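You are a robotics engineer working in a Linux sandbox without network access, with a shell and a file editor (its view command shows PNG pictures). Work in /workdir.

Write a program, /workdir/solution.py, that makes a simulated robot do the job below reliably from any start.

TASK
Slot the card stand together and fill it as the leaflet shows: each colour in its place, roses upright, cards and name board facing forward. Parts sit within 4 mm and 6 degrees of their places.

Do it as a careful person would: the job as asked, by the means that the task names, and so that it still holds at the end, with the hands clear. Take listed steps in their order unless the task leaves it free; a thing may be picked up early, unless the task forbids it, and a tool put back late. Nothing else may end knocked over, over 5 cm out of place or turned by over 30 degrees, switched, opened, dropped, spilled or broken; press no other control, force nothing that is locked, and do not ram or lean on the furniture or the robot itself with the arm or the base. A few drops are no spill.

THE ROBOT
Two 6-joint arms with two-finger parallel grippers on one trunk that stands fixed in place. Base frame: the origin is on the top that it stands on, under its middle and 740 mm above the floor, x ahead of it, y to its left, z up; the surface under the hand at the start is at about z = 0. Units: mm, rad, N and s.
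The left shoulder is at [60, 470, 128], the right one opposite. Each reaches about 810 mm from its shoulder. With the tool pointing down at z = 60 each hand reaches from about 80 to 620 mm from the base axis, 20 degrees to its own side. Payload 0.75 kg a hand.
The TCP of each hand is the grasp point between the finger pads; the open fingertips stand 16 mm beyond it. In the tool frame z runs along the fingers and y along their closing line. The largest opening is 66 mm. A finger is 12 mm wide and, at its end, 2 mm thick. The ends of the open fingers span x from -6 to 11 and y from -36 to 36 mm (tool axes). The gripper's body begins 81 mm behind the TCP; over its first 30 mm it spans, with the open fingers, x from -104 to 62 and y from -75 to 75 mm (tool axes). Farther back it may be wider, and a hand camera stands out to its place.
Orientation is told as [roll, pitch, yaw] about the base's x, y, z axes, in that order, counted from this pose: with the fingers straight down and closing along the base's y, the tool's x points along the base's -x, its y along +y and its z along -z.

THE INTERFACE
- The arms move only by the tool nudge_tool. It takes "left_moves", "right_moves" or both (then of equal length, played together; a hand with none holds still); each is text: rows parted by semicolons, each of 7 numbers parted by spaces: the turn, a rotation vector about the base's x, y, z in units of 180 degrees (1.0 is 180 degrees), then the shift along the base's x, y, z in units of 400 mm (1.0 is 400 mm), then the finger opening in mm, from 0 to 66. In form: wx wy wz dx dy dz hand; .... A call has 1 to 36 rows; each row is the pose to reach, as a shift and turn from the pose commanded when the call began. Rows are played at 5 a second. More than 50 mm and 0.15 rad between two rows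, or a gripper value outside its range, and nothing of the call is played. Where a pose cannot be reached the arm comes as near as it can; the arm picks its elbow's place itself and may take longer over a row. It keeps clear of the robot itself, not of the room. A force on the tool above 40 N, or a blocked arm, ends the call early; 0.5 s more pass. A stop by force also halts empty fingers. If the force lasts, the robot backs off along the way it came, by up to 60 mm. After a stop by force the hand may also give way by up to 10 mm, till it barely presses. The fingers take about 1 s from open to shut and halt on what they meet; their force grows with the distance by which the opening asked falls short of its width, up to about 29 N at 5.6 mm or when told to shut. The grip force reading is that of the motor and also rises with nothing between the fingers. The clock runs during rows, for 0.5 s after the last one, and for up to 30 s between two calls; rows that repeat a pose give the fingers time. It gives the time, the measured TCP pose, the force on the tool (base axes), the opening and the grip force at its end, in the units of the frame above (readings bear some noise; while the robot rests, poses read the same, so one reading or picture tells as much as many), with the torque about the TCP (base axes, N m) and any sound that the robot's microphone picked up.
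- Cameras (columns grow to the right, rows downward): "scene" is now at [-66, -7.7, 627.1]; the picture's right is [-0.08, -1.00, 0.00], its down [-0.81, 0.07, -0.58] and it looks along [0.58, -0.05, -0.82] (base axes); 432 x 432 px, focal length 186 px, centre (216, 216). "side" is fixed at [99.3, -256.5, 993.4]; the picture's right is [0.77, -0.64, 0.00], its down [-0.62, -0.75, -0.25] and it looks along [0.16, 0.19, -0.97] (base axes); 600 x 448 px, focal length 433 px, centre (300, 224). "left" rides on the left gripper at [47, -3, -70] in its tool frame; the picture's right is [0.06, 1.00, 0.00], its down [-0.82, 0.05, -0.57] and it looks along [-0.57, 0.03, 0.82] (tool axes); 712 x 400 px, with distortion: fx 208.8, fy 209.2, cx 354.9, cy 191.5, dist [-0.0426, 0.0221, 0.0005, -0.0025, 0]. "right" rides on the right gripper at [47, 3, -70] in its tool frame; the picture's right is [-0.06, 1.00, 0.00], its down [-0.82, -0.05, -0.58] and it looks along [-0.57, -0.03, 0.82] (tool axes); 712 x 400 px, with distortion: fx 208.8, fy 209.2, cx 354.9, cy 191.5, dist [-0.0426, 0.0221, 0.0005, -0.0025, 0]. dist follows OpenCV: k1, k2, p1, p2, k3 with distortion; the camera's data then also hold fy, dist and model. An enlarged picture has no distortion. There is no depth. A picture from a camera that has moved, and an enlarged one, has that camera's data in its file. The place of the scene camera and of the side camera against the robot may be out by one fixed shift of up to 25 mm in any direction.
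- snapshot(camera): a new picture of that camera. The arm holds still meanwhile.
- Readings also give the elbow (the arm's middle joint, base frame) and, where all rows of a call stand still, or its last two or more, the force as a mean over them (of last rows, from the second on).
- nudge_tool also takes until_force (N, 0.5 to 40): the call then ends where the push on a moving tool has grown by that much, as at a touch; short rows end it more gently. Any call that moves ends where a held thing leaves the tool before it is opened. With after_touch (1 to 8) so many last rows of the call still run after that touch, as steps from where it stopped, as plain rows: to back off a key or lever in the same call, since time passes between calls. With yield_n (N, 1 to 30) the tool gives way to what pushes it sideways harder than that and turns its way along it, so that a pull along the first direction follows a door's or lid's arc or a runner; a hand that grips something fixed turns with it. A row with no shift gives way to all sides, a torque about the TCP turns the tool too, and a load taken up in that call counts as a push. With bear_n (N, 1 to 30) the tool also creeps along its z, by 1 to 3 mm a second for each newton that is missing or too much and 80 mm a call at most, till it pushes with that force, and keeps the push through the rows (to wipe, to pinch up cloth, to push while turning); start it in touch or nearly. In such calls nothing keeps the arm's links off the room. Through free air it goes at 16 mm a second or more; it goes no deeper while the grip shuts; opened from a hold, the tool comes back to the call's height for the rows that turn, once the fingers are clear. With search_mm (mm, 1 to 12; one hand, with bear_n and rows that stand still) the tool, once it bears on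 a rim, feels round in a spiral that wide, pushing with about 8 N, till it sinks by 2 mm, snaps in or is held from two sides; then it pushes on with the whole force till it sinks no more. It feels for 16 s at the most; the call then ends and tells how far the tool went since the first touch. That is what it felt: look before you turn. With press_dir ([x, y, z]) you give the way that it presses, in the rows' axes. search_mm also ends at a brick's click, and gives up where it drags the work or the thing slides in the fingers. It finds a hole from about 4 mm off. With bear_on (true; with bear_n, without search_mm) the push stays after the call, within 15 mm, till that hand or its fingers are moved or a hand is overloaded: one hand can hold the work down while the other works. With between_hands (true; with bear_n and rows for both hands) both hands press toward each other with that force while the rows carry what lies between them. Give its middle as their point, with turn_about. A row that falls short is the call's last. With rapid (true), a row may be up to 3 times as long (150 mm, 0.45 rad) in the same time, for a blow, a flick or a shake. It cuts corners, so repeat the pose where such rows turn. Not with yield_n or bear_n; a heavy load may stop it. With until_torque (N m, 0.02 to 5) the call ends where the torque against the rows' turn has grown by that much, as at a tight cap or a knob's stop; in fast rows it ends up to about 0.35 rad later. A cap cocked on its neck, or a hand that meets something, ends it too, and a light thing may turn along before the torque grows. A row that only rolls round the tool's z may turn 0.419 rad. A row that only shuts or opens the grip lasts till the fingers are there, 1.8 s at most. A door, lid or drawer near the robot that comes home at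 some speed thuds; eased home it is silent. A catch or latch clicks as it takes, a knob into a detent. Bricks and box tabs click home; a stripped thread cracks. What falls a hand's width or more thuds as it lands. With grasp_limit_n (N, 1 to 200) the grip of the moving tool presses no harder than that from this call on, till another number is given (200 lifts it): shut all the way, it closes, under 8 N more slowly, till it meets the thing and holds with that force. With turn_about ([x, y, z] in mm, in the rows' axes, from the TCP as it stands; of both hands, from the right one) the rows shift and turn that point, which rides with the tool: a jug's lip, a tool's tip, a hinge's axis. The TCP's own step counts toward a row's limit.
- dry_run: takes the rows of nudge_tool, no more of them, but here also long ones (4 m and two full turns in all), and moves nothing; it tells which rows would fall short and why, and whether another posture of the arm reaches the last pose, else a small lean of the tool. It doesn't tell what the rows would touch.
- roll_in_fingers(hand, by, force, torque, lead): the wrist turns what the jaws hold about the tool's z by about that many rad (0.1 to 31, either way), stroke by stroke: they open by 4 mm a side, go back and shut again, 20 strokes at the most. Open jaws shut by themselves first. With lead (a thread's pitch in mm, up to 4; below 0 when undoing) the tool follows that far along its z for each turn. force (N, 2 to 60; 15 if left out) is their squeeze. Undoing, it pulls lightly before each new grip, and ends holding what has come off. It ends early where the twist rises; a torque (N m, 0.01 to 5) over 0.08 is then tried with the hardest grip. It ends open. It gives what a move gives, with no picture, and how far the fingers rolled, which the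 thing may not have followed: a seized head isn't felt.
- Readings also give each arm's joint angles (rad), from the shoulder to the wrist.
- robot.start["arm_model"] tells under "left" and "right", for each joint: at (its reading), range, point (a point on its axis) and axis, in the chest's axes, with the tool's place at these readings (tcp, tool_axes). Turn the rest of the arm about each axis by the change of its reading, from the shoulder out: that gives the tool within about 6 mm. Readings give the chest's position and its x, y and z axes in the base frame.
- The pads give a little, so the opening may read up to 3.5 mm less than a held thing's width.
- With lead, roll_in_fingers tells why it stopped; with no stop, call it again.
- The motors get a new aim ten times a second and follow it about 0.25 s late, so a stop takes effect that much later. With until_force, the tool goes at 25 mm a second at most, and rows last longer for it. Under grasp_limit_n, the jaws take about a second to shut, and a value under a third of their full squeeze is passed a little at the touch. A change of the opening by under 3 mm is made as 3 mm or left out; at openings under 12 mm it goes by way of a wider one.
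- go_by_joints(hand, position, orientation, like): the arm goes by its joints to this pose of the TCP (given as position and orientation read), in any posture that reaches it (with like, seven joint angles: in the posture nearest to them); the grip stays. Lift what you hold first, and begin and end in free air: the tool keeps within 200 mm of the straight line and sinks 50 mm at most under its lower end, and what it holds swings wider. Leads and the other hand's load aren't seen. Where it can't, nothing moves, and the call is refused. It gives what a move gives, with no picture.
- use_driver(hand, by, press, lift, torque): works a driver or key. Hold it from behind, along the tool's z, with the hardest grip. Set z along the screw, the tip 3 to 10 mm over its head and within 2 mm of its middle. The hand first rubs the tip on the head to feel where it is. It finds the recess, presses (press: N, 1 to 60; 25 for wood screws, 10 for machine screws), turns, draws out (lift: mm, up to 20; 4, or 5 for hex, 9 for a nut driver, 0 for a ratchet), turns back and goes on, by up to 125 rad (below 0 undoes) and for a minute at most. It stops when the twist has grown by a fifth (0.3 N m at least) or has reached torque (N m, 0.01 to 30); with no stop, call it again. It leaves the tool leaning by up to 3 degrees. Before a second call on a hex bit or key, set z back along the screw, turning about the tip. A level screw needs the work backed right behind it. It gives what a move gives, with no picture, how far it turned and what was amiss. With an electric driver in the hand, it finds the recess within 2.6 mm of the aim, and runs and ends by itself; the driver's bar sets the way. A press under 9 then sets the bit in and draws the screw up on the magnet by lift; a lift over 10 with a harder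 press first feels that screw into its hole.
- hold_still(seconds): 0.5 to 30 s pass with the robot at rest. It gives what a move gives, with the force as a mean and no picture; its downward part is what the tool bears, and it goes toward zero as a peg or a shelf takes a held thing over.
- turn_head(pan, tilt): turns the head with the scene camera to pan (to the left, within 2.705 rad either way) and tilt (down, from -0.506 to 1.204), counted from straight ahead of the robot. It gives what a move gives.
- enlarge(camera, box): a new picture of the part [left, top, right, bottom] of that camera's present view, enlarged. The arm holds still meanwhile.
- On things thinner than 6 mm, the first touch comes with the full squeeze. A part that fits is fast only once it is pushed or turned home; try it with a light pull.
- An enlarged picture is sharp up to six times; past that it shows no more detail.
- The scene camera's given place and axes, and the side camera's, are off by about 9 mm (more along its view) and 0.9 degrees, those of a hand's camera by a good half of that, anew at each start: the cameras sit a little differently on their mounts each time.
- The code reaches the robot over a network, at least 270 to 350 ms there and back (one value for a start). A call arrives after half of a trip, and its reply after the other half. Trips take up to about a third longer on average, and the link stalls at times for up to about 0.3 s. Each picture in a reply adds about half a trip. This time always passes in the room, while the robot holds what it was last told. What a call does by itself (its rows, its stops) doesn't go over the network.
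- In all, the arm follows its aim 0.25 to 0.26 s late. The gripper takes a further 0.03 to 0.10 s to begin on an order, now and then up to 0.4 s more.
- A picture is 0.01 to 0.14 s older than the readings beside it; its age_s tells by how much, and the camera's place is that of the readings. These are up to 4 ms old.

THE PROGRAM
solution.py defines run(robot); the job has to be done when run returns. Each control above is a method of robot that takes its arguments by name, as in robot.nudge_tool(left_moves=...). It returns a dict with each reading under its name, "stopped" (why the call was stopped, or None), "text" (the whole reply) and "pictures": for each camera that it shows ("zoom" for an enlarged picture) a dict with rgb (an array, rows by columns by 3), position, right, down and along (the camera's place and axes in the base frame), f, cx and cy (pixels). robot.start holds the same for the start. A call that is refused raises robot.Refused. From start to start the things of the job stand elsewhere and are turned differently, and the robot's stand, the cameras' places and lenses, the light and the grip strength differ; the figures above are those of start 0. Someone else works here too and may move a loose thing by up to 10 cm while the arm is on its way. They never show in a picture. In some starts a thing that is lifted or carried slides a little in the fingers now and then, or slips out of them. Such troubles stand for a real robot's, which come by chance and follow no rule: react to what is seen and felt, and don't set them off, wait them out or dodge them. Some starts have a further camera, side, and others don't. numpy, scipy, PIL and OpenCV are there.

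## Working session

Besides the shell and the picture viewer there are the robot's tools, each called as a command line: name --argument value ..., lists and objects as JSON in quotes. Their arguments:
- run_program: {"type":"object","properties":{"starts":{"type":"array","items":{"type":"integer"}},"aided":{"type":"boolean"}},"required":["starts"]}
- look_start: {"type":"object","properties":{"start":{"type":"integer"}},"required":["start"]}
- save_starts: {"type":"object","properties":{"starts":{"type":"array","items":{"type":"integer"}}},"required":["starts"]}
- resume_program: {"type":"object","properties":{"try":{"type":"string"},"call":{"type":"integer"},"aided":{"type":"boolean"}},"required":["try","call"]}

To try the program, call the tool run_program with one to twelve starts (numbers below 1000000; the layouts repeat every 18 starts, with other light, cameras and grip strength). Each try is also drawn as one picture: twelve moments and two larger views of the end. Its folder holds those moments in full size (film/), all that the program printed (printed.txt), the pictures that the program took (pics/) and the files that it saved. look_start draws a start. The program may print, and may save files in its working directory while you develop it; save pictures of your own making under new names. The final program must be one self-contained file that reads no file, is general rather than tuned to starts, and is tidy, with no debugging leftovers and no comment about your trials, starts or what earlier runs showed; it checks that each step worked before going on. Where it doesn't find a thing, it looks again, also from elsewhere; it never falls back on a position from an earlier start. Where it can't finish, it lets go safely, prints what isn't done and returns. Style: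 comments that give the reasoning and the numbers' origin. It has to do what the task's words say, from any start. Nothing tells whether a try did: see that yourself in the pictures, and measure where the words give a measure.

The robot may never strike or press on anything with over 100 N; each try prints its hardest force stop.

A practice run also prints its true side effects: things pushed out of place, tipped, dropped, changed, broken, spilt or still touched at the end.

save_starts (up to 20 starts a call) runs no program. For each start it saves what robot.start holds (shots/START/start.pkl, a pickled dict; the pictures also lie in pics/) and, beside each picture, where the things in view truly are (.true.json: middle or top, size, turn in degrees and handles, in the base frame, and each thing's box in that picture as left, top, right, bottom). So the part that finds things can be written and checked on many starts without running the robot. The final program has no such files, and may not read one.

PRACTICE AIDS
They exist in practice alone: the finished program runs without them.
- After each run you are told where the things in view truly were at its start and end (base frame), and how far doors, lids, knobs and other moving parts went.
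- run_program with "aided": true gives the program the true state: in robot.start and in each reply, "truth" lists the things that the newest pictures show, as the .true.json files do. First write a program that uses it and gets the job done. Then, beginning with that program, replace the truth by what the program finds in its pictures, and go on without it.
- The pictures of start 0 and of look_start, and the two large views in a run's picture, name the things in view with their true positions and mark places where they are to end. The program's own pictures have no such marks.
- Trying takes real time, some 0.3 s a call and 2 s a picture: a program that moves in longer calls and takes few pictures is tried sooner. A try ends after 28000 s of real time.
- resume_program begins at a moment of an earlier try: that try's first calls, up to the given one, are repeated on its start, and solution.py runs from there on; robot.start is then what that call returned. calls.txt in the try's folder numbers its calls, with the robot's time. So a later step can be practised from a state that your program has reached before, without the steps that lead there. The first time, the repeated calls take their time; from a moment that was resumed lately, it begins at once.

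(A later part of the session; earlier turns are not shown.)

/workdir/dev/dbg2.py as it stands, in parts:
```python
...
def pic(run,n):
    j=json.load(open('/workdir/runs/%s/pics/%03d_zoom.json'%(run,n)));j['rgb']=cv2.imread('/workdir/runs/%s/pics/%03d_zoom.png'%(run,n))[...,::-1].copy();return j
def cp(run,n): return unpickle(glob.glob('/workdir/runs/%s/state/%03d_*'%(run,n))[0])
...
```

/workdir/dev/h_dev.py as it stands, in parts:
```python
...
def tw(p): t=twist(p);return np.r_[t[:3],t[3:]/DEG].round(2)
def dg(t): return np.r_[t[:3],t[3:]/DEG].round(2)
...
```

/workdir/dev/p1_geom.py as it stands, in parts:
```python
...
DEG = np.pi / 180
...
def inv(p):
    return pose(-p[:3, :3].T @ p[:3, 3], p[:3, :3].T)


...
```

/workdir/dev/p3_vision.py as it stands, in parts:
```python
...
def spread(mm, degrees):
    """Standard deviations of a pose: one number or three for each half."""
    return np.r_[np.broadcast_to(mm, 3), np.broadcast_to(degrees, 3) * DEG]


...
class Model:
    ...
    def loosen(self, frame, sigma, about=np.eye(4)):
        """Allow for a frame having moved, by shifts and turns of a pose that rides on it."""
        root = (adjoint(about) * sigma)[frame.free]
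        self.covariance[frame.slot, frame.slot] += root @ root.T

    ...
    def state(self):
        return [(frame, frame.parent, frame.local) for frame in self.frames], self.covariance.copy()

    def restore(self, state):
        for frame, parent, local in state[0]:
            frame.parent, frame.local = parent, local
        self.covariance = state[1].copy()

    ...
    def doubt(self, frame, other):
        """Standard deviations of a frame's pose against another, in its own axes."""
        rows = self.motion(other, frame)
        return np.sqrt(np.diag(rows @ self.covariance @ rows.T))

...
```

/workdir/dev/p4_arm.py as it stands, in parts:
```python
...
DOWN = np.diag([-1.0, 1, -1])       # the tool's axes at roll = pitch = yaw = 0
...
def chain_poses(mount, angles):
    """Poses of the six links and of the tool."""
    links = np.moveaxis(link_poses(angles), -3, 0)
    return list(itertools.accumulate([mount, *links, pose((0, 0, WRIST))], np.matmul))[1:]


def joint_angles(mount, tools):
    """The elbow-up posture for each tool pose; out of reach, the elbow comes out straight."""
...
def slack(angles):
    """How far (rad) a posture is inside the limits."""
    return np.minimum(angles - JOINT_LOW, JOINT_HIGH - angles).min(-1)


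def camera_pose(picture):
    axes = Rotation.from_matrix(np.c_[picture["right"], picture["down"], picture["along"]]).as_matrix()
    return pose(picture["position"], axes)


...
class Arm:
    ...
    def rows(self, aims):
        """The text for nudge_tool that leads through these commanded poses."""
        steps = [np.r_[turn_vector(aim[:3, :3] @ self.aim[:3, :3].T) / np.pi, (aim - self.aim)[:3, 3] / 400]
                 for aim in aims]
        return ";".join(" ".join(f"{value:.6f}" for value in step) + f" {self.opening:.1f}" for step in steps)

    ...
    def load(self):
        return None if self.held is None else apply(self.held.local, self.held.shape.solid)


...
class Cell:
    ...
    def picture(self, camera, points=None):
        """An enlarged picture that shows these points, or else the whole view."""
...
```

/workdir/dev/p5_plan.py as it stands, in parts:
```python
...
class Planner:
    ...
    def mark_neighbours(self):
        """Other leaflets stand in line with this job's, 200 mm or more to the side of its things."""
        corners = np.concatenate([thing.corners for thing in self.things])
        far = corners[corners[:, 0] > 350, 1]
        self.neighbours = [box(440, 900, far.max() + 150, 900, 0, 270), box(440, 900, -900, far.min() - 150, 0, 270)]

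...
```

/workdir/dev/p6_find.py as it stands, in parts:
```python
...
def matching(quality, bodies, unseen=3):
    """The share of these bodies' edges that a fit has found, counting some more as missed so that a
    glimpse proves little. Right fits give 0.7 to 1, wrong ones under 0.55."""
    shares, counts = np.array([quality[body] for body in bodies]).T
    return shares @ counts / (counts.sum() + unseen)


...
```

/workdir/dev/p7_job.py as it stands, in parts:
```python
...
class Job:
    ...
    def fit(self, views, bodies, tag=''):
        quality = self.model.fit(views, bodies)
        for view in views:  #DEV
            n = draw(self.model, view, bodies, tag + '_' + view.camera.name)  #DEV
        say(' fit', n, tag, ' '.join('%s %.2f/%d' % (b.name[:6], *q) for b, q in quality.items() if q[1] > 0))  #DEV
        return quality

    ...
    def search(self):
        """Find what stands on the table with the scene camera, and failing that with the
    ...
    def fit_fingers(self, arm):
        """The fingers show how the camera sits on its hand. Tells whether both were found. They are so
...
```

```bash
cd /workdir; cat dev/p4_arm.py; cat dev/dbg2.py dev/run.sh dev/tile.py; python3 dev/tile.py 024_start72:2,3,5,6,8,9
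```

```text
# ----------------------------------------------------------------------------
# Arms. Link lengths are those of robot.start["arm_model"]. The readings are off by
# fixed errors (of the arm's mount and of each joint's zero), which the fit learns.
# ----------------------------------------------------------------------------

SHOULDER = np.array([60.0, 470, 128])
# For each joint: the step to it from the one before, and its axis.
JOINTS = [((0, 0, 0), 2), ((0, 0, 0), 1), ((60, 0, 300), 1), ((0, 0, 0), 2), ((0, 0, 300), 1), ((0, 0, 0), 2)]
UPPER, LOWER, WRIST = np.hypot(60, 300), 300.0, 200.0
ZERO_DOUBT = (1.6, 0.6, 0.6, 3.5, 2.0, 2.2)     # degrees; the wrist is off by most
# Within the joints' ranges, and clear of a straight elbow or wrist.
JOINT_LOW = np.array([-2.6, -1.5, 0.33, -1.9, 0.25, -3.0])
JOINT_HIGH = np.array([2.6, 1.17, 2.85, 1.9, 2.15, 3.0])
DOWN = np.diag([-1.0, 1, -1])       # the tool's axes at roll = pitch = yaw = 0
# Friction holds a joint this far (rad) behind its command, whichever way it goes.
DEAD_BAND = np.array([3, 11, 6, 4, 5, 4]) / 1000
LEVERS = np.array([500, 500, 400, 200, 250, 120])   # mm that the hand or its load goes for a radian


def link_poses(angles):
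    """Each joint's pose against the one before; angles may be a stack of postures."""
    angles = np.asarray(angles, float)
    links = np.zeros(angles.shape + (4, 4)) + np.eye(4)
    for joint, (step, axis) in enumerate(JOINTS):
        i, j = (axis + 1) % 3, (axis + 2) % 3
        link = links[..., joint, :, :]
        link[..., i, i] = link[..., j, j] = np.cos(angles[..., joint])
        link[..., j, i] = np.sin(angles[..., joint])
        link[..., i, j] = -link[..., j, i]
        link[..., :3, 3] = step
    return links


def chain_poses(mount, angles):
    """Poses of the six links and of the tool."""
    links = np.moveaxis(link_poses(angles), -3, 0)
    return list(itertools.accumulate([mount, *links, pose((0, 0, WRIST))], np.matmul))[1:]


def joint_angles(mount, tools):
    """The elbow-up posture for each tool pose; out of reach, the elbow comes out straight."""
    local = inv(mount) @ tools
    wrist = local[..., :3, 3] - WRIST * local[..., :3, 2]
    far = np.linalg.norm(wrist, axis=-1)
    lean = np.arctan2(np.hypot(wrist[..., 0], wrist[..., 1]), wrist[..., 2])
    at_shoulder, at_wrist = (np.arccos(np.clip((a * a + far ** 2 - b * b) / (2 * a * far), -1, 1))
                             for a, b in ((UPPER, LOWER), (LOWER, UPPER)))
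    angles = np.zeros(far.shape + (6,))
    angles[..., 0] = np.arctan2(wrist[..., 1], wrist[..., 0])
    angles[..., 1] = lean - at_shoulder - np.arctan2(60, 300)
    angles[..., 2] = lean + at_wrist - angles[..., 1]
    rest = np.swapaxes(chain_poses(np.eye(4), angles)[2][..., :3, :3], -1, -2) @ local[..., :3, :3]
    angles[..., 3] = np.arctan2(rest[..., 1, 2], rest[..., 0, 2])
    angles[..., 4] = np.arccos(np.clip(rest[..., 2, 2], -1, 1))
    angles[..., 5] = np.arctan2(rest[..., 2, 1], -rest[..., 2, 0])
    return angles


def slack(angles):
    """How far (rad) a posture is inside the limits."""
    return np.minimum(angles - JOINT_LOW, JOINT_HIGH - angles).min(-1)


def camera_pose(picture):
    axes = Rotation.from_matrix(np.c_[picture["right"], picture["down"], picture["along"]]).as_matrix()
    return pose(picture["position"], axes)


class Stopped(Exception):
    """A move was cut short: by a force on the tool, a pose out of reach, or the load leaving it."""


class Arm:
    def __init__(self, model, name, start):
        self.model, self.name = model, name
        self.side = 1 if name == "left" else -1
        self.shoulder = pose(SHOULDER * [1, self.side, 1])
        self.mount = parent = model.add(Frame("mount", None, self.shoulder), spread(2.5, (0.4, 0.4, 0.8)))
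        self.links, self.zeros = [], []
        for (_, axis), doubt in zip(JOINTS, ZERO_DOUBT):
            self.links.append(model.add(Frame("link", parent, np.eye(4))))
            parent = model.add(Frame("zero", self.links[-1], np.eye(4)), spread(0, doubt), free=[3 + axis])
            self.zeros.append(parent)
        flange = model.add(Frame("flange", parent, pose((0, 0, WRIST))))
        self.hand = model.add(Frame("hand", flange, np.eye(4)), self.WOBBLE)
        self.aim = self.tool_reading(start)
        self.lens = inv(self.aim) @ camera_pose(start["pictures"][name])
        self.camera = model.add(Frame(name, self.hand, self.lens), spread((4, 4, 7), 0.5))
        self.fingers = [model.add(Frame("finger", self.hand, np.eye(4), FINGERS[side])) for side in (1, -1)]
        for finger, side in zip(self.fingers, (1, -1)):
            model.add(Frame("root", finger, np.eye(4), FINGER_ROOTS[side]))
        for parent, shape in ((self.hand, PALM), (self.zeros[3], FOREARM), (self.zeros[1], UPPER_ARM)):
            model.add(Frame("arm", parent, np.eye(4), shape))
        self.angles = joint_angles(self.shoulder, self.aim)
        # The rows count from the commanded pose, which no reading tells: it is kept here.
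        self.aim[:3, :3] = DOWN
        self.wanted = self.angles           # the posture that the last command was to give
        self.way = np.zeros(6)              # the way in which each joint went last
        self.sag = np.zeros(6)              # by how much the command has to make up for gravity
        self.opening = WIDEST
        self.held = None
        self.read(start)

    WOBBLE = spread(0.35, 0.08)     # what the fixed errors leave unexplained

    def tool_reading(self, reply):
        axes = Rotation.from_euler("xyz", reply[self.name + "_orientation"]).as_matrix()
        return pose(reply[self.name + "_position"], axes @ DOWN)

    def set_tool(self, reading):
        before = chain_poses(self.shoulder, self.angles)[-1]
        moved = np.linalg.norm(twist(inv(before) @ reading) * [1, 1, 1, 200, 200, 200])
        self.model.fade(self.hand, np.exp(-(moved + 1) / 150), self.WOBBLE)
        self.angles = joint_angles(self.shoulder, reading)
        self.set_links(self.angles)

    def set_links(self, angles):
        for link, local in zip(self.links, link_poses(angles)):
            link.local = local

    def read(self, reply):
        self.set_tool(self.tool_reading(reply))
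        self.width = reply[self.name + "_width"]
        self.force = np.array(reply[self.name + "_force"], float)
        for finger, side in zip(self.fingers, (1, -1)):
            finger.local = pose((0, side * self.width / 2, 0))

    @property
    def zero_errors(self):
        return np.array([turn_vector(zero.local)[axis] for zero, (_, axis) in zip(self.zeros, JOINTS)])

    def posture(self, tools):
        """The joint readings at which the tool truly has these poses."""
        return joint_angles(self.mount.world, tools @ inv(self.hand.local)) - self.zero_errors

    def chain(self, angles):
        """Where the links and the tool truly are at these joint readings."""
        poses = chain_poses(self.mount.world, angles + self.zero_errors)
        return poses[:-1] + [poses[-1] @ self.hand.local]

    def command(self, angles, may_turn=True):
        """The pose to ask for so that the joints go on to these readings."""
        step = angles - self.wanted
        self.way = np.where(may_turn & (abs(step) > 3e-4), np.sign(step), self.way)
        self.wanted = angles
        return chain_poses(self.shoulder, angles + self.sag + self.way * DEAD_BAND)[-1]

    def learn_sag(self, share):
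        """After a move through free air, what the joints fall short by is put down to gravity."""
        self.sag = np.clip(self.sag + share * (self.wanted - self.angles), -0.06, 0.06)

    def rows(self, aims):
        """The text for nudge_tool that leads through these commanded poses."""
        steps = [np.r_[turn_vector(aim[:3, :3] @ self.aim[:3, :3].T) / np.pi, (aim - self.aim)[:3, 3] / 400]
                 for aim in aims]
        return ";".join(" ".join(f"{value:.6f}" for value in step) + f" {self.opening:.1f}" for step in steps)

    def bulk(self, postures, width, load=None):
        """The pieces of forearm, hand and load at each posture."""
        poses = self.chain(postures)
        hand = hand_pieces(width) if load is None else np.r_[hand_pieces(width), load]
        return np.concatenate([carried(poses[3], FOREARM.solid), carried(poses[-1], hand)], 1)

    @property
    def load(self):
        return None if self.held is None else apply(self.held.local, self.held.shape.solid)


def spaced(first, last, step, turn_step):
    """Poses from after the first to the last, in even steps of at most this size."""
    way = twist(inv(first) @ last)
    count = int(np.ceil(max(np.linalg.norm(way[:3]) / step, np.linalg.norm(way[3:]) / turn_step, 1e-6)))
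    return [between(first, last, (k + 1) / count) for k in range(count)]


class Cell:
    """The robot with its cameras, and the model that is kept in step with it."""

    def __init__(self, robot):
        self.robot, self.model = robot, Model()
        start = robot.start
        self.left, self.right = self.arms = [Arm(self.model, name, start) for name in ("left", "right")]
        self.scene = self.model.add(Frame("scene", None, camera_pose(start["pictures"]["scene"])),
                                    spread((13, 13, 20), 0.8))
        self.lenses = {camera: View(start["pictures"][camera.name], camera)
                       for camera in (self.scene, self.left.camera, self.right.camera)}
        self.gains = {camera: view.gain() for camera, view in self.lenses.items()}

    def other(self, arm):
        return self.arms[arm is self.left]

    @property
    def holder(self):
        return next((arm for arm in self.arms if arm.held), None)

    def play(self, arm, aims):
        """Send commanded poses, with rows put in between where they are far apart."""
        aims = [step for before, aim in zip([arm.aim] + aims, aims) for step in spaced(before, aim, 45, 0.14)]
        # 20 rows turn by less than half a turn, so the rotation vectors never wrap.
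        for first in range(0, len(aims), 20):
            batch = aims[first:first + 20]
            reply = self.robot.nudge_tool(**{arm.name + "_moves": arm.rows(batch)})
            arm.aim = batch[-1]
            for each in self.arms:
                each.read(reply)
            if reply["stopped"] or "out of reach" in reply["text"]:
                say('STOPPED', reply['stopped'], tw(arm.hand.world), arm.force, arm.width)  #DEV
                # After a stop the commanded pose is the measured one.
                arm.aim, arm.wanted, arm.way = arm.tool_reading(reply), arm.angles, np.zeros(6)
                raise Stopped(reply["stopped"] or "a pose was out of reach")
            if any(each.held and each.width < EMPTY for each in self.arms):
                raise Stopped("the held part has left the fingers")

    def follow(self, arm, postures, may_turn=True):
        self.play(arm, [arm.command(angles, may_turn) for angles in postures])

    def travel(self, arm, path):
        """Go from posture to posture, easing in and out so that the soft joints keep to the way."""
        postures = []
        for first, last in zip(path, path[1:]):
            count = int(np.linalg.norm((last - first) * LEVERS) / 30) + 3
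            postures += [first + (last - first) * (1 - np.cos(np.pi * (k + 1) / count)) / 2 for k in range(count)]
        self.follow(arm, postures)
        arm.learn_sag(0.8)

    def line(self, arm, goal, step=12, may_turn=True):
        """Move the tool straight to a true pose."""
        self.follow(arm, arm.posture(np.array(spaced(arm.chain(arm.wanted)[-1], goal, step, 0.1))), may_turn)

    def slide(self, arm, shift, step=12, may_turn=True):
        """Shift the tool from where it was last sent."""
        self.line(arm, shifted(arm.chain(arm.wanted)[-1], shift), step, may_turn)

    def grip(self, arm, opening):
        arm.opening = opening
        self.play(arm, [arm.aim] * 2)

    def dip(self, arm, back, goal, onward):
        """Draw back to one posture, then come in to the goal with each joint going the way in
        which it is to go on. Coming in the same way each time leaves the joints' friction in
        the same state, so what is missed once can be made up for the next time. Joints that
        would hardly move, or the wrong way, are drawn back further and come in early."""
        way = np.where(onward - goal < -1e-3, -1, 1)
        run_up = np.maximum(way * (goal - back), 0)
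        rests = np.array([1, 0.77, 0.55, 0.32, 0.18, 0.09, 0])[:, None]
        way_in = goal - way * (rests * run_up + np.maximum(2 * rests - 1, 0) * np.maximum(DEAD_BAND - run_up, 0))
        self.follow(arm, [*np.linspace(arm.wanted, way_in[0], 4)[1:], *way_in])

    def settle(self, arm, tools, points, tolerance, tries=5):
        """Dip until points of the tool are near enough (mm) to their goals. The three poses of
        the tool are those that the dip comes from, ends at, and is to go on to. Gives False
        where something seems to hold the tool up: a free dip falls short by under 6 mm."""
        back, goal, _ = tools
        line = unit((goal - back)[:3, 3])
        for count in range(tries):
            self.dip(arm, *arm.posture(np.array(tools)))
            misses = apply(goal, points) - apply(arm.hand.world, points)
            along = misses @ line
            across = np.linalg.norm(misses - np.outer(along, line), axis=1).max()
            say('  dip across %.2f' % across, 'along', along, 'joints', (arm.wanted - arm.angles) * 1000, 'way', arm.way.astype(int), 'sag', arm.sag * 1000)  #DEV
            if max(across, along.max()) > 6:
                return False
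            # The joints stick and slip, so a dip ends anywhere within 2 mm along its line.
            excess = max(across / tolerance, abs(along).max() / 2.2)
            if excess < 1 + 0.15 * count or count == tries - 1:
                return True
            arm.learn_sag(0.9 if across > 2 or abs(along).max() > 4 else 0.5)

    def picture(self, camera, points=None):
        """An enlarged picture that shows these points, or else the whole view."""
        lens = self.lenses[camera]
        corner, size = (np.zeros(2), lens.size) if points is None else lens.window(points)
        reply = self.robot.enlarge(camera=camera.name, box=[int(round(edge)) for edge in (*corner, *corner + size)])
        picture = reply["pictures"]["zoom"]
        for arm in self.arms:
            if camera is arm.camera:
                # The arm creeps between readings; the picture tells where it was by then.
                say('   creep', tw(inv(arm.chain(arm.angles)[-1]) @ arm.chain(joint_angles(arm.shoulder, camera_pose(picture) @ inv(arm.lens)))[-1]), arm.name)  #DEV
                arm.set_tool(camera_pose(picture) @ inv(arm.lens))
        return View(picture, camera, self.gains[camera])
def load(k):
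    s=pickle.load(open('/workdir/shots/%d/start.pkl'%k,'rb'));th={}
    for f in glob.glob('/workdir/shots/%d/pics/*.true.json'%k):
        j=json.load(open(f));j=j if isinstance(j,list) else j['things']
        for t in j: th[t['name'],tuple(t['centre'])]=t
    s['truth']=list(th.values());return s
class Fake:
    def __init__(s,k): s.start=load(k)
def tile(ims,cols,out):
    h=max(i.shape[0] for i in ims);w=max(i.shape[1] for i in ims);rows=-(-len(ims)//cols);W=np.zeros((rows*h,cols*w,3),'u1')
    for k,i in enumerate(ims): W[k//cols*h:k//cols*h+i.shape[0],k%cols*w:k%cols*w+i.shape[1]]=i
    cv2.imwrite(out,W)
import glob,json
def survey(k):
    out,tr,w=pickle.load(open('/workdir/data/survey%d.pkl'%k,'rb'));th={}
    for t in (tr or [])+sum([o[1] or [] for o in out],[]): th[t['name'],tuple(t['centre'])]=t
    return [o[0] for o in out],list(th.values())
_load=load
def load(k):
    s=_load(k);s['truth']=survey(k)[1];return s

def leaf_truth(k):
    for f in glob.glob('/workdir/shots/%d/pics/*.true.json'%k):
        for t in json.load(open(f))['things']:
            if t['name']=='card stand leaflet': return flat(t['centre'][0],t['centre'][1],t['yaw']*DEG)@pose((0,-96.5,0))
def found_job(k):
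    j=Job(Fake(k));W,names=pickle.load(open('/workdir/data/found%d.pkl'%k,'rb'))
    for x,w in zip(list(j.kit.roots),W): x.local=w
    for x,n in zip(j.kit.cards,names): x.name=n;x.colour=np.array(CARD_COLOURS[n],float);j.model.turn_round(x)
    for a in j.arms: a.wanted=a.angles=parked(a);a.set_links(a.angles)
    j.planner.mark_neighbours();j.seats=seats_of(j.kit);return j
def pic(run,n):
    j=json.load(open('/workdir/runs/%s/pics/%03d_zoom.json'%(run,n)));j['rgb']=cv2.imread('/workdir/runs/%s/pics/%03d_zoom.png'%(run,n))[...,::-1].copy();return j
def cp(run,n): return unpickle(glob.glob('/workdir/runs/%s/state/%03d_*'%(run,n))[0])
def view_of(j,p):
    c=min(j.cell.lenses,key=lambda c:np.linalg.norm(c.world[:3,3]-p['position']));return View(p,c,j.cell.gains[c])
#!/bin/bash
# usage: dev/run.sh script.py args  -> runs script with all parts prepended (cwd /tmp/w)
s=$(realpath $1); shift; cd /workdir; mkdir -p /tmp/w
cat dev/p[0-9]_*.py dev/h_dev.py dev/dbg2.py $s > /tmp/_t_$$.py; cd /tmp/w; OMP_NUM_THREADS=1 OPENBLAS_NUM_THREADS=1 python3 /tmp/_t_$$.py "$@"; rm /tmp/_t_$$.py
import cv2,numpy as np,sys,glob
# usage: tile.py run:n1,n2 run:n3 ... -> /tmp/v.png (3 columns)
a=[]
for arg in sys.argv[1:]:
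    d,ns=arg.split(':')
    for n in ns.split(','):
        f=glob.glob('/workdir/runs/%s/fit/%03d_*'%(d,int(n)))[0];x=cv2.imread(f);s=min(560/x.shape[1],330/x.shape[0]);x=cv2.resize(x,None,fx=s,fy=s,interpolation=cv2.INTER_AREA)
        x=cv2.copyMakeBorder(x,0,330-x.shape[0],0,560-x.shape[1],0);cv2.putText(x,f.split('/')[-1][:-4],(4,14),0,.5,(255,255,0),1);a.append(x)
while len(a)>3 and len(a)%3: a.append(a[0]*0)
cv2.imwrite('/tmp/v.png',np.vstack([np.hstack(a[i:i+3]) for i in range(0,len(a),3)]))
```

View /tmp/v.png

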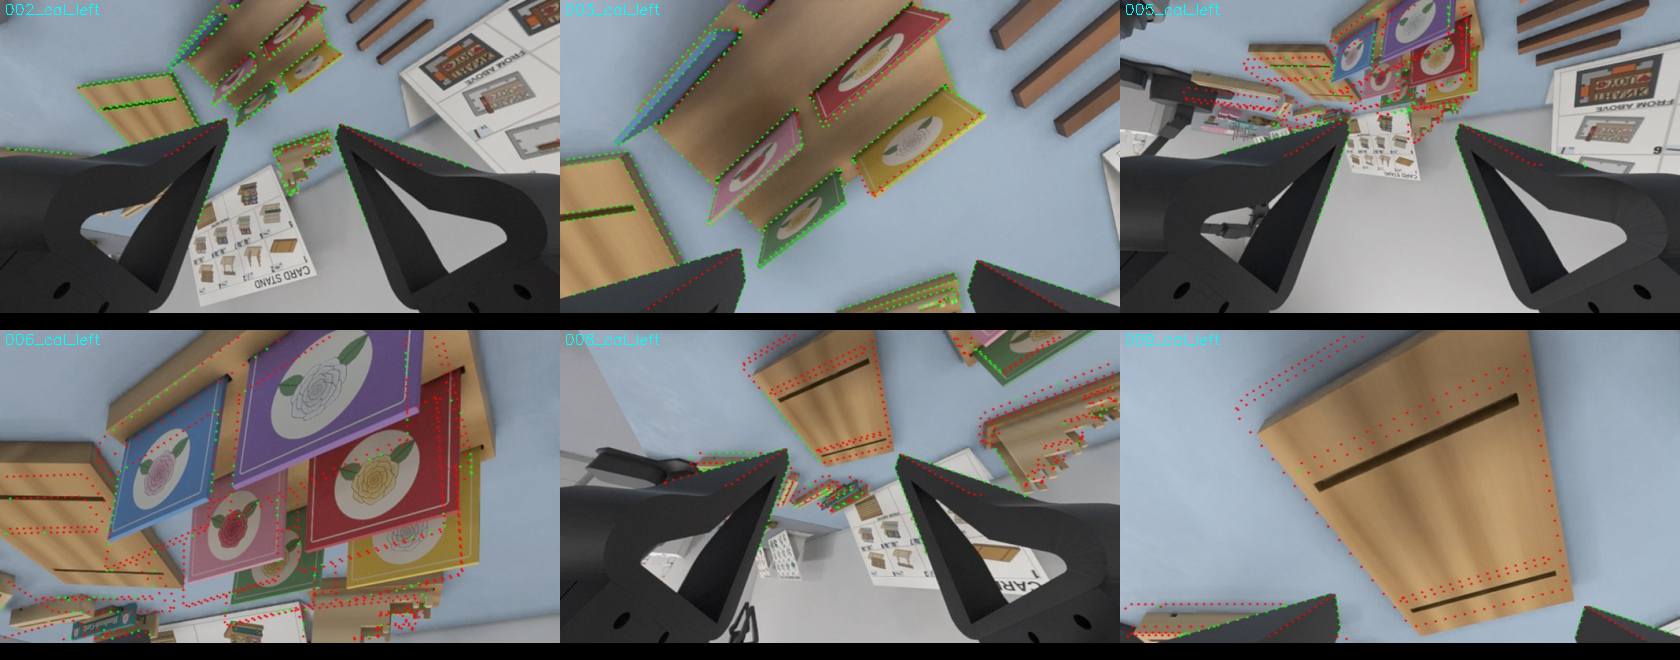

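```bash
cd /workdir/runs; head -30 024_start72/calls.txt | cut -c1-150; ls 024_start72/pics | head -30; cat 024_start72/pics/$(ls 024_start72/pics | grep json | sed -n 8p); nproc; free -g | head -2; grep -h "cal base" 0{18,19,20,22,23,24}_*/log.txt | awk '{print $5}' | cut -d/ -f1 | sort -n | head -12 | xargs
```

```text
1 4.8 s nudge_tool
2 6.3 s nudge_tool
3 10.9 s nudge_tool
4 11.4 s enlarge
5 11.9 s enlarge
6 12.5 s enlarge
7 13.0 s enlarge
8 13.5 s enlarge
9 14.1 s enlarge
10 35.8 s nudge_tool
11 36.1 s enlarge
12 36.8 s enlarge
13 37.3 s enlarge
14 43.1 s nudge_tool
15 45.1 s nudge_tool
16 45.5 s enlarge
17 46.1 s enlarge
18 46.7 s enlarge
19 52.2 s nudge_tool
20 54.3 s nudge_tool
21 54.7 s enlarge
22 55.3 s enlarge
23 55.8 s enlarge
24 61.2 s nudge_tool
25 63.3 s nudge_tool
26 67.2 s nudge_tool
27 67.6 s enlarge
28 68.2 s enlarge
29 68.8 s enlarge
30 73.3 s nudge_tool
000_left.json
000_left.png
000_right.json
000_right.png
000_scene.json
000_scene.png
000_side.json
000_side.png
005_zoom.json
005_zoom.png
007_zoom.json
007_zoom.png
008_zoom.json
008_zoom.png
009_zoom.json
009_zoom.png
010_zoom.json
010_zoom.png
011_zoom.json
011_zoom.png
014_zoom.json
014_zoom.png
015_zoom.json
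015_zoom.png
016_zoom.json
016_zoom.png
020_zoom.json
020_zoom.png
021_zoom.json
021_zoom.png
{"position": [-77.7, -6.3, 616.2], "right": [-0.0757, -0.9971, 0.0], "down": [-0.8784, 0.0667, -0.4733], "along": [0.472, -0.0358, -0.8809], "f": 543.6, "cx": -39.7, "cy": 355.8, "age_s": 0.02}2
               total        used        free      shared  buff/cache   available
Mem:               3           0           3           0           0           3
0.05 0.05 0.08 0.13 0.77 0.78 0.79 0.83 0.85 0.85 0.85 0.85
```

```bash
cd /workdir; cat >> dev/dbg2.py <<'EOF'
class Replay:
    """Serves a run's recorded pictures in order; the arms go where they are told."""
    def __init__(s,run,job,first=0):
        s.run,s.job,s.n,s.t=run,job,0,0
        s.files=[n for n in sorted(int(os.path.basename(f).split('_')[0]) for f in glob.glob('/workdir/runs/%s/pics/*_zoom.json'%run)) if n>=first]
    def enlarge(s,camera,box): return {'pictures':{'zoom':pic(s.run,s.files.pop(0))}}
    def nudge_tool(s,**k):
        out={'stopped':None,'text':''}
        for a in s.job.arms:
            t=chain_poses(a.shoulder,a.wanted)[-1]
            out[a.name+'_position']=t[:3,3];out[a.name+'_orientation']=Rotation.from_matrix(t[:3,:3]@DOWN).as_euler('xyz');out[a.name+'_width']=max(a.opening,3);out[a.name+'_force']=[0,0,0]
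        return out
def replay(run,n=0,first=0):
    j=cp(run,n);j.cell.robot=Replay(run,j,first);return j
EOF
cat > dev/t23.py <<'EOF'
say=print
_say=say
def say(*a):
    if not any(w in str(a[0]) for w in('print','creep','try')): _say(*a)
run=sys.argv[1]
j=replay(run);j.search();j.planner.mark_neighbours()
arm=j.cell.left
bodies=[b for b in j.kit.things if b is not j.kit.leaflet]
for k in range(3):
    j.fit_fingers(arm)
    views=[j.cell.picture(arm.camera) for _ in range(2)]
    print('angles',arm.angles,'zero',arm.zero_errors/DEG,'doubt',dg(j.model.doubt(arm.camera,j.base)))
    st=j.model.state();res=[]
    for t in range(6):
        j.model.restore(st);w=arm.camera.world
        q=j.model.fit(views,bodies+arm.fingers);m=matching(q,bodies);res.append((m,t,j.model.state()))
        print('  ',round(m,2),tw(inv(w)@arm.camera.world),arm.zero_errors/DEG)
    j.model.restore(max(res)[2])
EOF
time dev/run.sh dev/t23.py 024_start72
```

```text
 fit 1 fingers finger 0.70/11 finger 0.70/11
angles [-0.77 -0.17  1.62  0.01  1.62 -0.07] zero [0. 0. 0. 0. 0. 0.] doubt [16.27 10.46 10.17  2.25  3.46  2.98]
   0.89 [ 4.82  4.13  6.99 -3.16  3.47  5.7 ] [-1.36  0.15 -0.05  6.21 -2.45  1.33]
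   0.89 [ 4.82  4.13  7.   -3.16  3.47  5.7 ] [-1.36  0.15 -0.05  6.21 -2.45  1.33]
   0.89 [ 4.82  4.13  7.   -3.16  3.47  5.7 ] [-1.36  0.15 -0.05  6.21 -2.45  1.33]
   0.89 [ 4.82  4.13  7.   -3.16  3.47  5.7 ] [-1.36  0.15 -0.05  6.21 -2.45  1.33]
   0.89 [ 4.82  4.13  7.   -3.16  3.47  5.7 ] [-1.36  0.15 -0.05  6.21 -2.45  1.33]
   0.89 [ 4.82  4.13  7.   -3.16  3.47  5.7 ] [-1.36  0.15 -0.05  6.21 -2.45  1.33]
 fit 2 fingers finger 0.70/11 finger 0.70/11
angles [-1.22 -1.27  2.59  0.31  1.16 -0.62] zero [-1.36  0.14 -0.05  6.2  -2.46  1.34] doubt [4.48 2.23 2.07 0.25 0.45 0.68]
   0.17 [ 2.3   2.19  2.35 -0.55 -0.36  0.06] [-1.34  0.3   0.24  7.17 -3.2   1.52]
   0.16 [ 2.47  2.79  1.82 -0.22  0.26  1.49] [ 0.28  0.66 -0.26  5.95 -3.03  3.77]
   0.22 [ 1.54  4.03  3.14 -0.5  -0.64 -0.09] [-1.52  0.47  0.29  7.3  -3.56  1.29]
   0.15 [ 1.91  0.77  1.15 -0.13  0.17  1.05] [-0.05  0.22  0.13  5.9  -3.07  3.24]
   0.17 [ 2.07  2.75  2.41 -0.52 -0.36  0.08] [-1.33  0.4   0.13  7.13 -3.18  1.53]
   0.22 [ 1.52  3.92  3.1  -0.49 -0.62 -0.1 ] [-1.51  0.43  0.29  7.27 -3.55  1.3 ]
 fit 3 fingers finger 0.70/11 finger 0.60/11
angles [-1.17 -0.01  1.71 -0.05  1.07 -0.2 ] zero [-1.53  0.48  0.3   7.29 -3.58  1.3 ] doubt [0.97 0.73 0.82 0.12 0.15 0.13]
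   0.35 [-2.   -0.96  1.2   0.46  0.   -0.  ] [-1.7   0.78  0.14  7.25 -3.43  0.92]
   0.35 [-2.28 -1.03  1.2   0.46  0.02  0.  ] [-1.73  0.81  0.14  7.25 -3.43  0.89]
   0.35 [-2.36 -1.07  1.2   0.46  0.02  0.01] [-1.74  0.82  0.14  7.25 -3.43  0.89]
   0.35 [-1.36 -0.83  1.26  0.46 -0.02 -0.01] [-1.65  0.71  0.12  7.25 -3.41  0.98]
   0.35 [-2.   -0.96  1.2   0.46  0.   -0.  ] [-1.7   0.78  0.14  7.25 -3.43  0.92]
   0.35 [-2.11 -1.    1.2   0.46  0.01  0.  ] [-1.71  0.79  0.14  7.25 -3.43  0.91]
real	0m16.586s
user	0m16.116s
sys	0m0.400s
```

```bash
cd /workdir; cat > dev/t23.py <<'EOF'
say=print
_say=say
def say(*a):
    if not any(w in str(a[0]) for w in('print','creep','try')): _say(*a)
run=sys.argv[1]
j=replay(run);j.search();j.planner.mark_neighbours()
arm=j.cell.left
bodies=[b for b in j.kit.things if b is not j.kit.leaflet]
for k in range(3):
    j.fit_fingers(arm)
    views=[j.cell.picture(arm.camera) for _ in range(2)]
    print('angles',arm.angles,'zero',arm.zero_errors/DEG,'doubt',dg(j.model.doubt(arm.camera,j.base)))
    st=j.model.state();res=[]
    for t in range(6):
        j.model.restore(st);w=arm.hand.world
        j.model.loosen(arm.hand,spread(3,1)*t)
        q=j.model.fit(views,bodies+arm.fingers);m=matching(q,bodies);res.append((m-.02*t,t,j.model.state()))
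        print('  ',round(m,2),tw(inv(w)@arm.hand.world),arm.zero_errors/DEG,tw(arm.hand.local),tw(inv(arm.lens)@arm.camera.local))
    j.model.restore(max(res)[2])
EOF
time dev/run.sh dev/t23.py 024_start72; for n in 020 021 022; do cat runs/024_start72/pics/${n}_zoom.json; echo; done; grep creep runs/024_start72/log.txt | head -9
```

```text
 fit 1 fingers finger 0.70/11 finger 0.70/11
angles [-0.77 -0.17  1.62  0.01  1.62 -0.07] zero [0. 0. 0. 0. 0. 0.] doubt [16.27 10.46 10.17  2.25  3.46  2.98]
   0.89 [-11.    10.45   0.01  -6.03  -2.77   2.87] [-1.36  0.15 -0.05  6.21 -2.45  1.33] [-0.01 -0.01  0.01 -0.   -0.    0.  ] [-4.99 -0.97 -1.84  0.2   0.44  0.57]
   0.89 [-10.71   9.3   -0.01  -6.03  -2.77   2.87] [-1.2   0.11 -0.08  5.6  -2.17  1.28] [-0.83 -0.43  0.43 -0.6  -0.25  0.27] [-4.98 -0.97 -1.85  0.2   0.44  0.57]
   0.89 [-11.44   7.21   0.03  -6.04  -2.77   2.89] [-0.87  0.07 -0.11  4.41 -1.8   1.08] [-3.2  -1.01  0.73 -1.76 -0.64  0.89] [-4.97 -0.97 -1.85  0.2   0.43  0.57]
   0.89 [-13.12   5.62   0.15  -6.04  -2.78   2.93] [-0.57  0.05 -0.11  3.34 -1.48  0.82] [-6.34 -1.17  0.84 -2.8  -1.03  1.53] [-4.96 -0.96 -1.85  0.2   0.42  0.57]
   0.89 [-14.98   4.67   0.29  -6.04  -2.78   2.98] [-0.37  0.04 -0.09  2.55 -1.21  0.61] [-9.46 -0.96  0.92 -3.57 -1.37  2.02] [-4.95 -0.96 -1.85  0.2   0.42  0.57]
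   0.89 [-16.7    4.14   0.41  -6.04  -2.78   3.02] [-0.24  0.03 -0.08  1.98 -0.98  0.46] [-12.21  -0.56   0.97  -4.12  -1.64   2.35] [-4.95 -0.96 -1.85  0.21  0.42  0.57]
 fit 2 fingers finger 0.70/11 finger 0.70/11
angles [-1.22 -1.27  2.59  0.31  1.16 -0.62] zero [-1.36  0.14 -0.05  6.2  -2.46  1.34] doubt [4.48 2.23 2.07 0.25 0.45 0.68]
   0.15 [-1.45  2.35  0.22 -0.85 -0.04  0.85] [ 0.15  0.24  0.06  5.74 -3.09  3.51] [ 0.07 -0.09 -0.02  0.01  0.02  0.  ] [-5.1  -0.96 -1.79  0.22  0.5   0.58]
   0.92 [-8.39 -1.71 -0.11  1.85 -2.28 -0.86] [-1.9   0.31 -0.19  6.68 -2.45  0.63] [-6.48 -1.48  0.55  1.48 -2.22 -0.55] [-5.02 -1.01 -1.8   0.17  0.46  0.57]
   0.92 [-7.78 -1.17 -0.76  1.91 -2.28 -0.82] [-1.56  0.2  -0.12  6.3  -2.38  1.08] [-7.27 -1.03 -0.41  1.78 -2.33 -0.69] [-5.1  -1.02 -1.79  0.17  0.5   0.57]
   0.92 [-7.6  -0.76 -0.95  1.93 -2.28 -0.8 ] [-1.45  0.17 -0.09  6.22 -2.36  1.24] [-7.47 -0.77 -0.71  1.88 -2.35 -0.73] [-5.11 -1.02 -1.79  0.17  0.51  0.57]
   0.92 [-7.53 -0.55 -1.03  1.93 -2.28 -0.8 ] [-1.4   0.15 -0.08  6.18 -2.36  1.3 ] [-7.54 -0.64 -0.84  1.92 -2.36 -0.75] [-5.12 -1.02 -1.79  0.17  0.51  0.57]
   0.92 [-7.5  -0.44 -1.07  1.94 -2.28 -0.79] [-1.37  0.15 -0.08  6.17 -2.36  1.34] [-7.57 -0.58 -0.89  1.94 -2.36 -0.76] [-5.12 -1.02 -1.79  0.17  0.51  0.57]
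 fit 3 fingers finger 0.70/11 finger 0.60/11
angles [-1.17 -0.01  1.71 -0.05  1.07 -0.2 ] zero [-1.89  0.31 -0.19  6.66 -2.46  0.65] doubt [1.9  1.63 1.89 0.19 0.22 0.19]
   0.93 [ 3.3  -5.35  0.95 -0.18  0.46 -0.05] [-2.17  0.44  0.2   5.99 -2.41  0.25] [-0.87 -0.4  -0.2   0.15 -0.27 -0.05] [-5.1  -0.99 -1.81  0.18  0.5   0.56]
   0.93 [ 2.56 -0.48  1.16 -0.15  0.46 -0.01] [-1.98  0.35 -0.15  6.49 -2.51  0.55] [ 1.37  0.84  0.79 -0.01  0.1  -0.06] [-5.13 -0.99 -1.81  0.19  0.52  0.56]
   0.93 [ 2.86  0.23  1.02 -0.15  0.45  0.  ] [-1.95  0.32 -0.17  6.59 -2.49  0.62] [ 1.87  0.89  0.96 -0.01  0.15 -0.09] [-5.13 -0.99 -1.81  0.19  0.51  0.56]
   0.93 [ 2.94  0.42  0.99 -0.15  0.45  0.01] [-1.94  0.31 -0.18  6.61 -2.48  0.64] [ 2.    0.88  0.99 -0.    0.16 -0.09] [-5.13 -0.99 -1.81  0.19  0.51  0.56]
   0.93 [ 2.98  0.48  0.97 -0.14  0.45  0.01] [-1.94  0.31 -0.18  6.62 -2.48  0.65] [ 2.05  0.87  1.   -0.    0.16 -0.09] [-5.13 -0.99 -1.81  0.19  0.51  0.56]
   0.93 [ 2.99  0.52  0.96 -0.14  0.45  0.01] [-1.93  0.31 -0.18  6.62 -2.48  0.65] [ 2.08  0.87  1.01  0.    0.17 -0.1 ] [-5.13 -0.99 -1.81  0.19  0.51  0.56]
{"position": [97.1, 405.1, 220.3], "right": [0.5752, 0.8053, -0.1437], "down": [0.2807, -0.0294, 0.9593], "along": [0.7683, -0.5922, -0.2429], "f": 203.8, "cx": 352.4, "cy": 190.6, "age_s": 0.034}
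{"position": [97.1, 405.1, 220.2], "right": [0.5752, 0.8053, -0.1436], "down": [0.2808, -0.0296, 0.9593], "along": [0.7683, -0.5922, -0.2431], "f": 203.8, "cx": 352.4, "cy": 190.6, "age_s": 0.042}
{"position": [97.1, 405.1, 220.1], "right": [0.5752, 0.8053, -0.1435], "down": [0.2809, -0.0297, 0.9593], "along": [0.7683, -0.5921, -0.2432], "f": 515.6, "cx": 349.6, "cy": 482.7, "age_s": 0.021}
   creep [ 0.46 -0.03  0.1  -0.09  0.1  -0.05] left
   creep [ 0.02  0.    0.11 -0.01  0.01  0.01] left
   creep [ 0.02  0.    0.11 -0.    0.01  0.  ] left
   creep [ 0.43 -0.4   0.01  0.03 -0.02  0.02] left
   creep [ 0.09  0.    0.08 -0.    0.01  0.01] left
   creep [ 0.08  0.    0.08 -0.    0.01  0.  ] left
   creep [ 0.38 -0.05 -0.14 -0.03  0.1   0.08] left
   creep [-0.18  0.04 -0.05 -0.   -0.02 -0.  ] left
   creep [-0.02  0.   -0.01  0.   -0.01 -0.  ] left
real	0m16.993s
user	0m16.660s
sys	0m0.327s
```

```bash
cd /workdir; cat > dev/t24.py <<'EOF'
j=cp('024_start72',0);rows=[]
for d in sorted(glob.glob('/workdir/runs/0[12][0-9]_*')):
    run=os.path.basename(d)
    if int(run[:3])<18: continue
    last=None
    for k,f in enumerate(sorted(glob.glob(d+'/pics/*_zoom.json'),key=lambda f:int(os.path.basename(f).split('_')[0]))):
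        p=json.load(open(f));c=camera_pose(p)
        if c[2,3]>560 and c[0,3]<0: continue
        best=None
        for a in j.arms:
            q=joint_angles(a.shoulder,c@inv(a.lens));s=slack(q)
            if s>-0.1 and (c[1,3]*a.side>200): best=(a,q)
        if best is None: continue
        a,q=best
        if q[1]<-0.75 and (last is None or abs(q-last).max()>.1):
            w=(inv(a.shoulder)@chain_poses(a.shoulder,q)[4])[:3,3];t=(inv(a.shoulder)@chain_poses(a.shoulder,q)[6])[:3,3]
            rows.append((q[1],run,k,os.path.basename(f)[:4],a.name,q,np.hypot(*w[:2]),np.hypot(*t[:2])));last=q
for r in sorted(rows,key=lambda r:r[0])[:45]: print(*r[1:6],int(r[6]),int(r[7]))
print(len(rows))
EOF
time dev/run.sh dev/t24.py
```

```text
024_start74 9 022_ left [-0.46 -1.29  2.6  -0.44  1.18  0.62] 17 155
020_start56 9 022_ left [-0.41 -1.29  2.6  -0.46  1.21  0.65] 17 154
022_start2 9 022_ left [-0.59 -1.29  2.59 -0.34  1.15  0.49] 18 155
024_start72 9 020_ left [-1.22 -1.27  2.59  0.31  1.16 -0.62] 22 153
022_start0 9 019_ left [-1.3  -1.25  2.58  0.36  1.19 -0.69] 26 153
020_start36 9 021_ left [-1.24 -1.25  2.59  0.32  1.16 -0.64] 27 155
024_start77 9 022_ left [-1.04 -1.22  2.59  0.    0.95 -0.02] 33 178
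020_start62 9 022_ left [-0.68 -1.21  2.59 -0.26  1.01  0.39] 34 176
023_start5 9 021_ left [-1.15 -1.21  2.58  0.09  0.96 -0.14] 34 179
019_start41 9 021_ left [-1.12 -1.21  2.59  0.07  0.96 -0.12] 34 179
018_start26 9 022_ left [-0.78 -1.21  2.59 -0.18  0.98  0.28] 35 177
020_start41 9 021_ left [-1.02 -1.21  2.58 -0.03  0.96 -0.  ] 35 179
023_start7 293 655_ left [-1.53 -1.19  2.39  0.48  1.89 -1.31] 24 90
023_start10 9 020_ left [ 0.02 -1.18  2.58 -0.71  1.32  1.05] 41 170
020_start64 9 020_ left [ 0.   -1.18  2.58 -0.7   1.3   1.03] 41 171
023_start7 290 651_ left [-1.22 -1.15  2.28  0.39  1.69 -0.73] 23 108
024_start66 188 433_ left [-1.72 -1.13  2.33  0.44  1.69 -0.93] 32 114
022_start6 163 374_ right [ 1.09 -1.12  2.27  0.01  1.54  0.07] 31 117
022_start3 9 021_ left [-1.62 -1.11  2.57  0.67  1.15 -0.98] 56 190
022_start3 168 364_ right [ 0.73 -1.1   2.27  0.12  1.51 -0.31] 37 126
024_start68 9 020_ left [-1.37 -1.09  2.28  0.35  1.75 -0.92] 39 101
019_start50 9 019_ left [-1.39 -1.09  2.27  0.36  1.76 -0.93] 39 101
024_start67 9 019_ left [-0.6  -1.09  2.27  0.03  1.47  0.12] 40 133
023_start13 9 019_ left [-0.57 -1.09  2.27  0.02  1.48  0.14] 40 132
019_start49 9 019_ left [-0.59 -1.09  2.28  0.03  1.47  0.15] 41 133
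024_start75 9 021_ left [-1.65 -1.09  2.57  0.69  1.17 -1.02] 61 191
023_start7 41 096_ left [-1.44 -1.08  2.67  0.1   0.78 -0.03] 62 203
020_start64 18 040_ right [ 1.09 -1.07  2.39 -0.19  1.4   0.39] 56 141
023_start10 18 040_ right [ 1.11 -1.06  2.39 -0.19  1.41  0.41] 57 142
018_start28 18 038_ right [ 1.09 -1.06  2.39 -0.18  1.4   0.39] 58 143
023_start7 9 017_ left [-0.74 -1.05  2.27  0.2   1.51 -0.34] 51 137
019_start43 9 019_ left [-0.72 -1.05  2.27  0.19  1.5  -0.3 ] 52 138
019_start33 9 021_ left [-0.63 -1.04  2.56 -0.38  0.94  0.55] 70 206
023_start4 268 595_ left [-1.59 -1.04  2.56  0.65  1.11 -1.03] 71 199
018_start33 9 021_ left [-0.63 -1.04  2.55 -0.37  0.93  0.54] 71 207
024_start69 9 021_ left [-0.62 -1.03  2.56 -0.38  0.92  0.56] 72 208
024_start73 9 021_ left [-1.51 -1.02  2.55  0.6   1.06 -0.81] 76 204
020_start55 9 020_ left [-1.55 -1.02  2.55  0.62  1.09 -0.87] 76 202
023_start4 287 630_ left [-0.11 -1.01  2.55 -0.64  1.16  1.03] 76 195
024_start68 140 326_ right [ 1.5  -1.01  2.38 -0.    1.32  0.19] 70 159
023_start1 9 021_ left [-1.57 -1.    2.54  0.63  1.1  -0.89] 79 204
022_start1 9 021_ left [-1.58 -1.    2.54  0.64  1.11 -0.91] 80 204
022_start11 18 036_ right [ 1.05 -0.97  2.36 -0.17  1.31  0.37] 81 170
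020_start65 18 036_ right [ 1.06 -0.96  2.36 -0.18  1.31  0.38] 83 170
018_start29 18 037_ right [ 1.08 -0.96  2.36 -0.19  1.3   0.41] 84 172
114
real	0m9.531s
user	0m4.933s
sys	0m0.385s
```

```bash
cd /workdir; cat > dev/t23.py <<'EOF'
def say(*a): pass
for run in sys.argv[1:]:
  j=replay(run);j.search();j.planner.mark_neighbours()
  bodies=[b for b in j.kit.things if b is not j.kit.leaflet]
  for arm in j.arms:
    for k in range(3):
        j.fit_fingers(arm)
        views=[j.cell.picture(arm.camera) for _ in range(2)]
        st=j.model.state();w=arm.hand.world
        if k==1: j.model.loosen(arm.hand,spread(8,2.5))
        q=j.model.fit(views,bodies+arm.fingers);m=matching(q,bodies)
        if k==1:
            print(run,arm.name,arm.angles,round(m,2),tw(inv(w)@arm.hand.world));j.model.restore(st)
        if k==2: print('      third',round(m,2),tw(inv(w)@arm.hand.world))
EOF
(dev/run.sh dev/t23.py 024_start74 022_start2 022_start0 024_start77 023_start5 > /tmp/a.txt 2>&1 &  dev/run.sh dev/t23.py 023_start10 022_start3 024_start68 024_start67 024_start75 024_start73 > /tmp/b.txt 2>&1; wait); cat /tmp/a.txt /tmp/b.txt; cd runs; grep -h "cal base" 024_start74/log.txt 022_start2/log.txt 022_start0/log.txt 020_start56/log.txt 020_start36/log.txt | cut -c1-60 | awk 'NR%6==2||NR%6==3'
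```

```text
024_start74 left [-0.47 -1.29  2.6  -0.43  1.18  0.61] 0.85 [ 0.83  1.32 -2.91  0.2   0.16 -0.01]
      third 0.9 [-1.06 -4.86  1.28  0.13 -0.28  0.19]
024_start74 right [ 0.87 -0.78  2.29 -0.03  1.17  0.21] 0.87 [ 0.25  0.51 -0.27  0.   -0.03 -0.09]
      third 0.95 [ 0.76  0.26  0.08 -0.06  0.09  0.01]
Traceback (most recent call last):
  File "/tmp/_t_9539.py", line 2684, in <module>
    j=replay(run);j.search();j.planner.mark_neighbours()
                  ~~~~~~~~^^
  File "/tmp/_t_9539.py", line 1945, in search
    self.park()
    ~~~~~~~~~^^
  File "/tmp/_t_9539.py", line 1919, in park
    self.go(arm, parked(arm))
    ~~~~~~~^^^^^^^^^^^^^^^^^^
  File "/tmp/_t_9539.py", line 1903, in go
    path = self.planner.route(arm, goal)
  File "/tmp/_t_9539.py", line 1488, in route
    fixed, load = self.surroundings(arm), arm.load
                  ~~~~~~~~~~~~~~~~~^^^^^
  File "/tmp/_t_9539.py", line 1286, in surroundings
    return np.concatenate([self.obstacles(level=CLUTTER), bulk])
                           ~~~~~~~~~~~~~~^^^^^^^^^^^^^^^
  File "/tmp/_t_9539.py", line 1280, in obstacles
    return np.concatenate([np.array([box(self.edge, 900, -900, 900, -99, level), *TRUNK, *self.neighbours]), *things])
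                                         ^^^^^^^^^
AttributeError: 'Planner' object has no attribute 'edge'
023_start10 left [ 0.14 -1.19  2.57 -0.75  1.41  1.13] 0.96 [ 0.84 -0.07  0.39 -0.07  0.07  0.15]
      third 0.91 [ 0.3   0.54 -0.68  0.06 -0.12 -0.04]
023_start10 right [ 1.12 -1.06  2.39 -0.2   1.41  0.42] 0.93 [ 0.08  0.67 -0.45  0.2   0.01 -0.2 ]
      third 0.91 [-0.31 -2.6   1.12  0.02  0.1  -0.08]
Traceback (most recent call last):
  File "/tmp/_t_9540.py", line 2684, in <module>
    j=replay(run);j.search();j.planner.mark_neighbours()
                  ~~~~~~~~^^
  File "/tmp/_t_9540.py", line 1945, in search
    self.park()
    ~~~~~~~~~^^
  File "/tmp/_t_9540.py", line 1919, in park
    self.go(arm, parked(arm))
    ~~~~~~~^^^^^^^^^^^^^^^^^^
  File "/tmp/_t_9540.py", line 1903, in go
    path = self.planner.route(arm, goal)
  File "/tmp/_t_9540.py", line 1488, in route
    fixed, load = self.surroundings(arm), arm.load
                  ~~~~~~~~~~~~~~~~~^^^^^
  File "/tmp/_t_9540.py", line 1286, in surroundings
    return np.concatenate([self.obstacles(level=CLUTTER), bulk])
                           ~~~~~~~~~~~~~~^^^^^^^^^^^^^^^
  File "/tmp/_t_9540.py", line 1280, in obstacles
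    return np.concatenate([np.array([box(self.edge, 900, -900, 900, -99, level), *TRUNK, *self.neighbours]), *things])
                                         ^^^^^^^^^
AttributeError: 'Planner' object has no attribute 'edge'
 fit 6 cal base 1.00/52 card b 0.93/57 panel  0.84/12 board 
 fit 9 cal base 1.00/70 panel  1.00/29 board  0.77/13 panel 
 fit 6 cal base 1.00/64 card b 0.94/56 panel  1.00/9 board  
 fit 9 cal base 1.00/73 panel  1.00/21 board  0.92/12 panel 
 fit 6 cal base 0.08/56 card b 0.10/53 panel  0.27/26 board 
 fit 9 cal base 0.99/76 card b 0.73/11 panel  1.00/17 board 
 fit 6 cal base 1.00/58 card b 0.94/59 panel  0.95/11 board 
 fit 9 cal base 1.00/69 panel  0.94/32 board  1.00/13 panel 
 fit 6 cal base 0.05/56 card b 0.11/54 panel  0.24/25 board 
 fit 9 cal base 0.98/67 card b 0.84/10 panel  0.97/19 board 
```

```bash
cd /workdir/runs; ls 024_start72 024_start72/film; cat 024_start72/pics/000_side.json; python3 -c "
import cv2,numpy as np
a=cv2.imread('024_start72/pics/000_side.png');b=cv2.imread('024_start72/pics/000_scene.png');b=cv2.resize(b,(448,448))
import glob
f=sorted(glob.glob('024_start72/film/*'));c=cv2.imread(f[1]);c=cv2.resize(c,None,fx=448/c.shape[0],fy=448/c.shape[0])
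cv2.imwrite('/tmp/v.png',np.hstack([a,b,c]))"
```

```text
024_start72:
calls.txt
film
film.png
fit
log.txt
pics
printed.txt
solution.py
state

024_start72/film:
00_0s.png
01_43s.png
02_73s.png
03_110s.png
04_149s.png
05_201s.png
06_261s.png
07_322s.png
08_413s.png
09_519s.png
10_653s.png
11_794s.png
{"position": [70.9, -318.7, 969.3], "right": [0.7916, -0.611, 0.0], "down": [-0.5699, -0.7384, -0.3606], "along": [0.2203, 0.2854, -0.9327], "f": 402.0, "cx": 300.0, "cy": 224.0, "age_s": 0.03}
```

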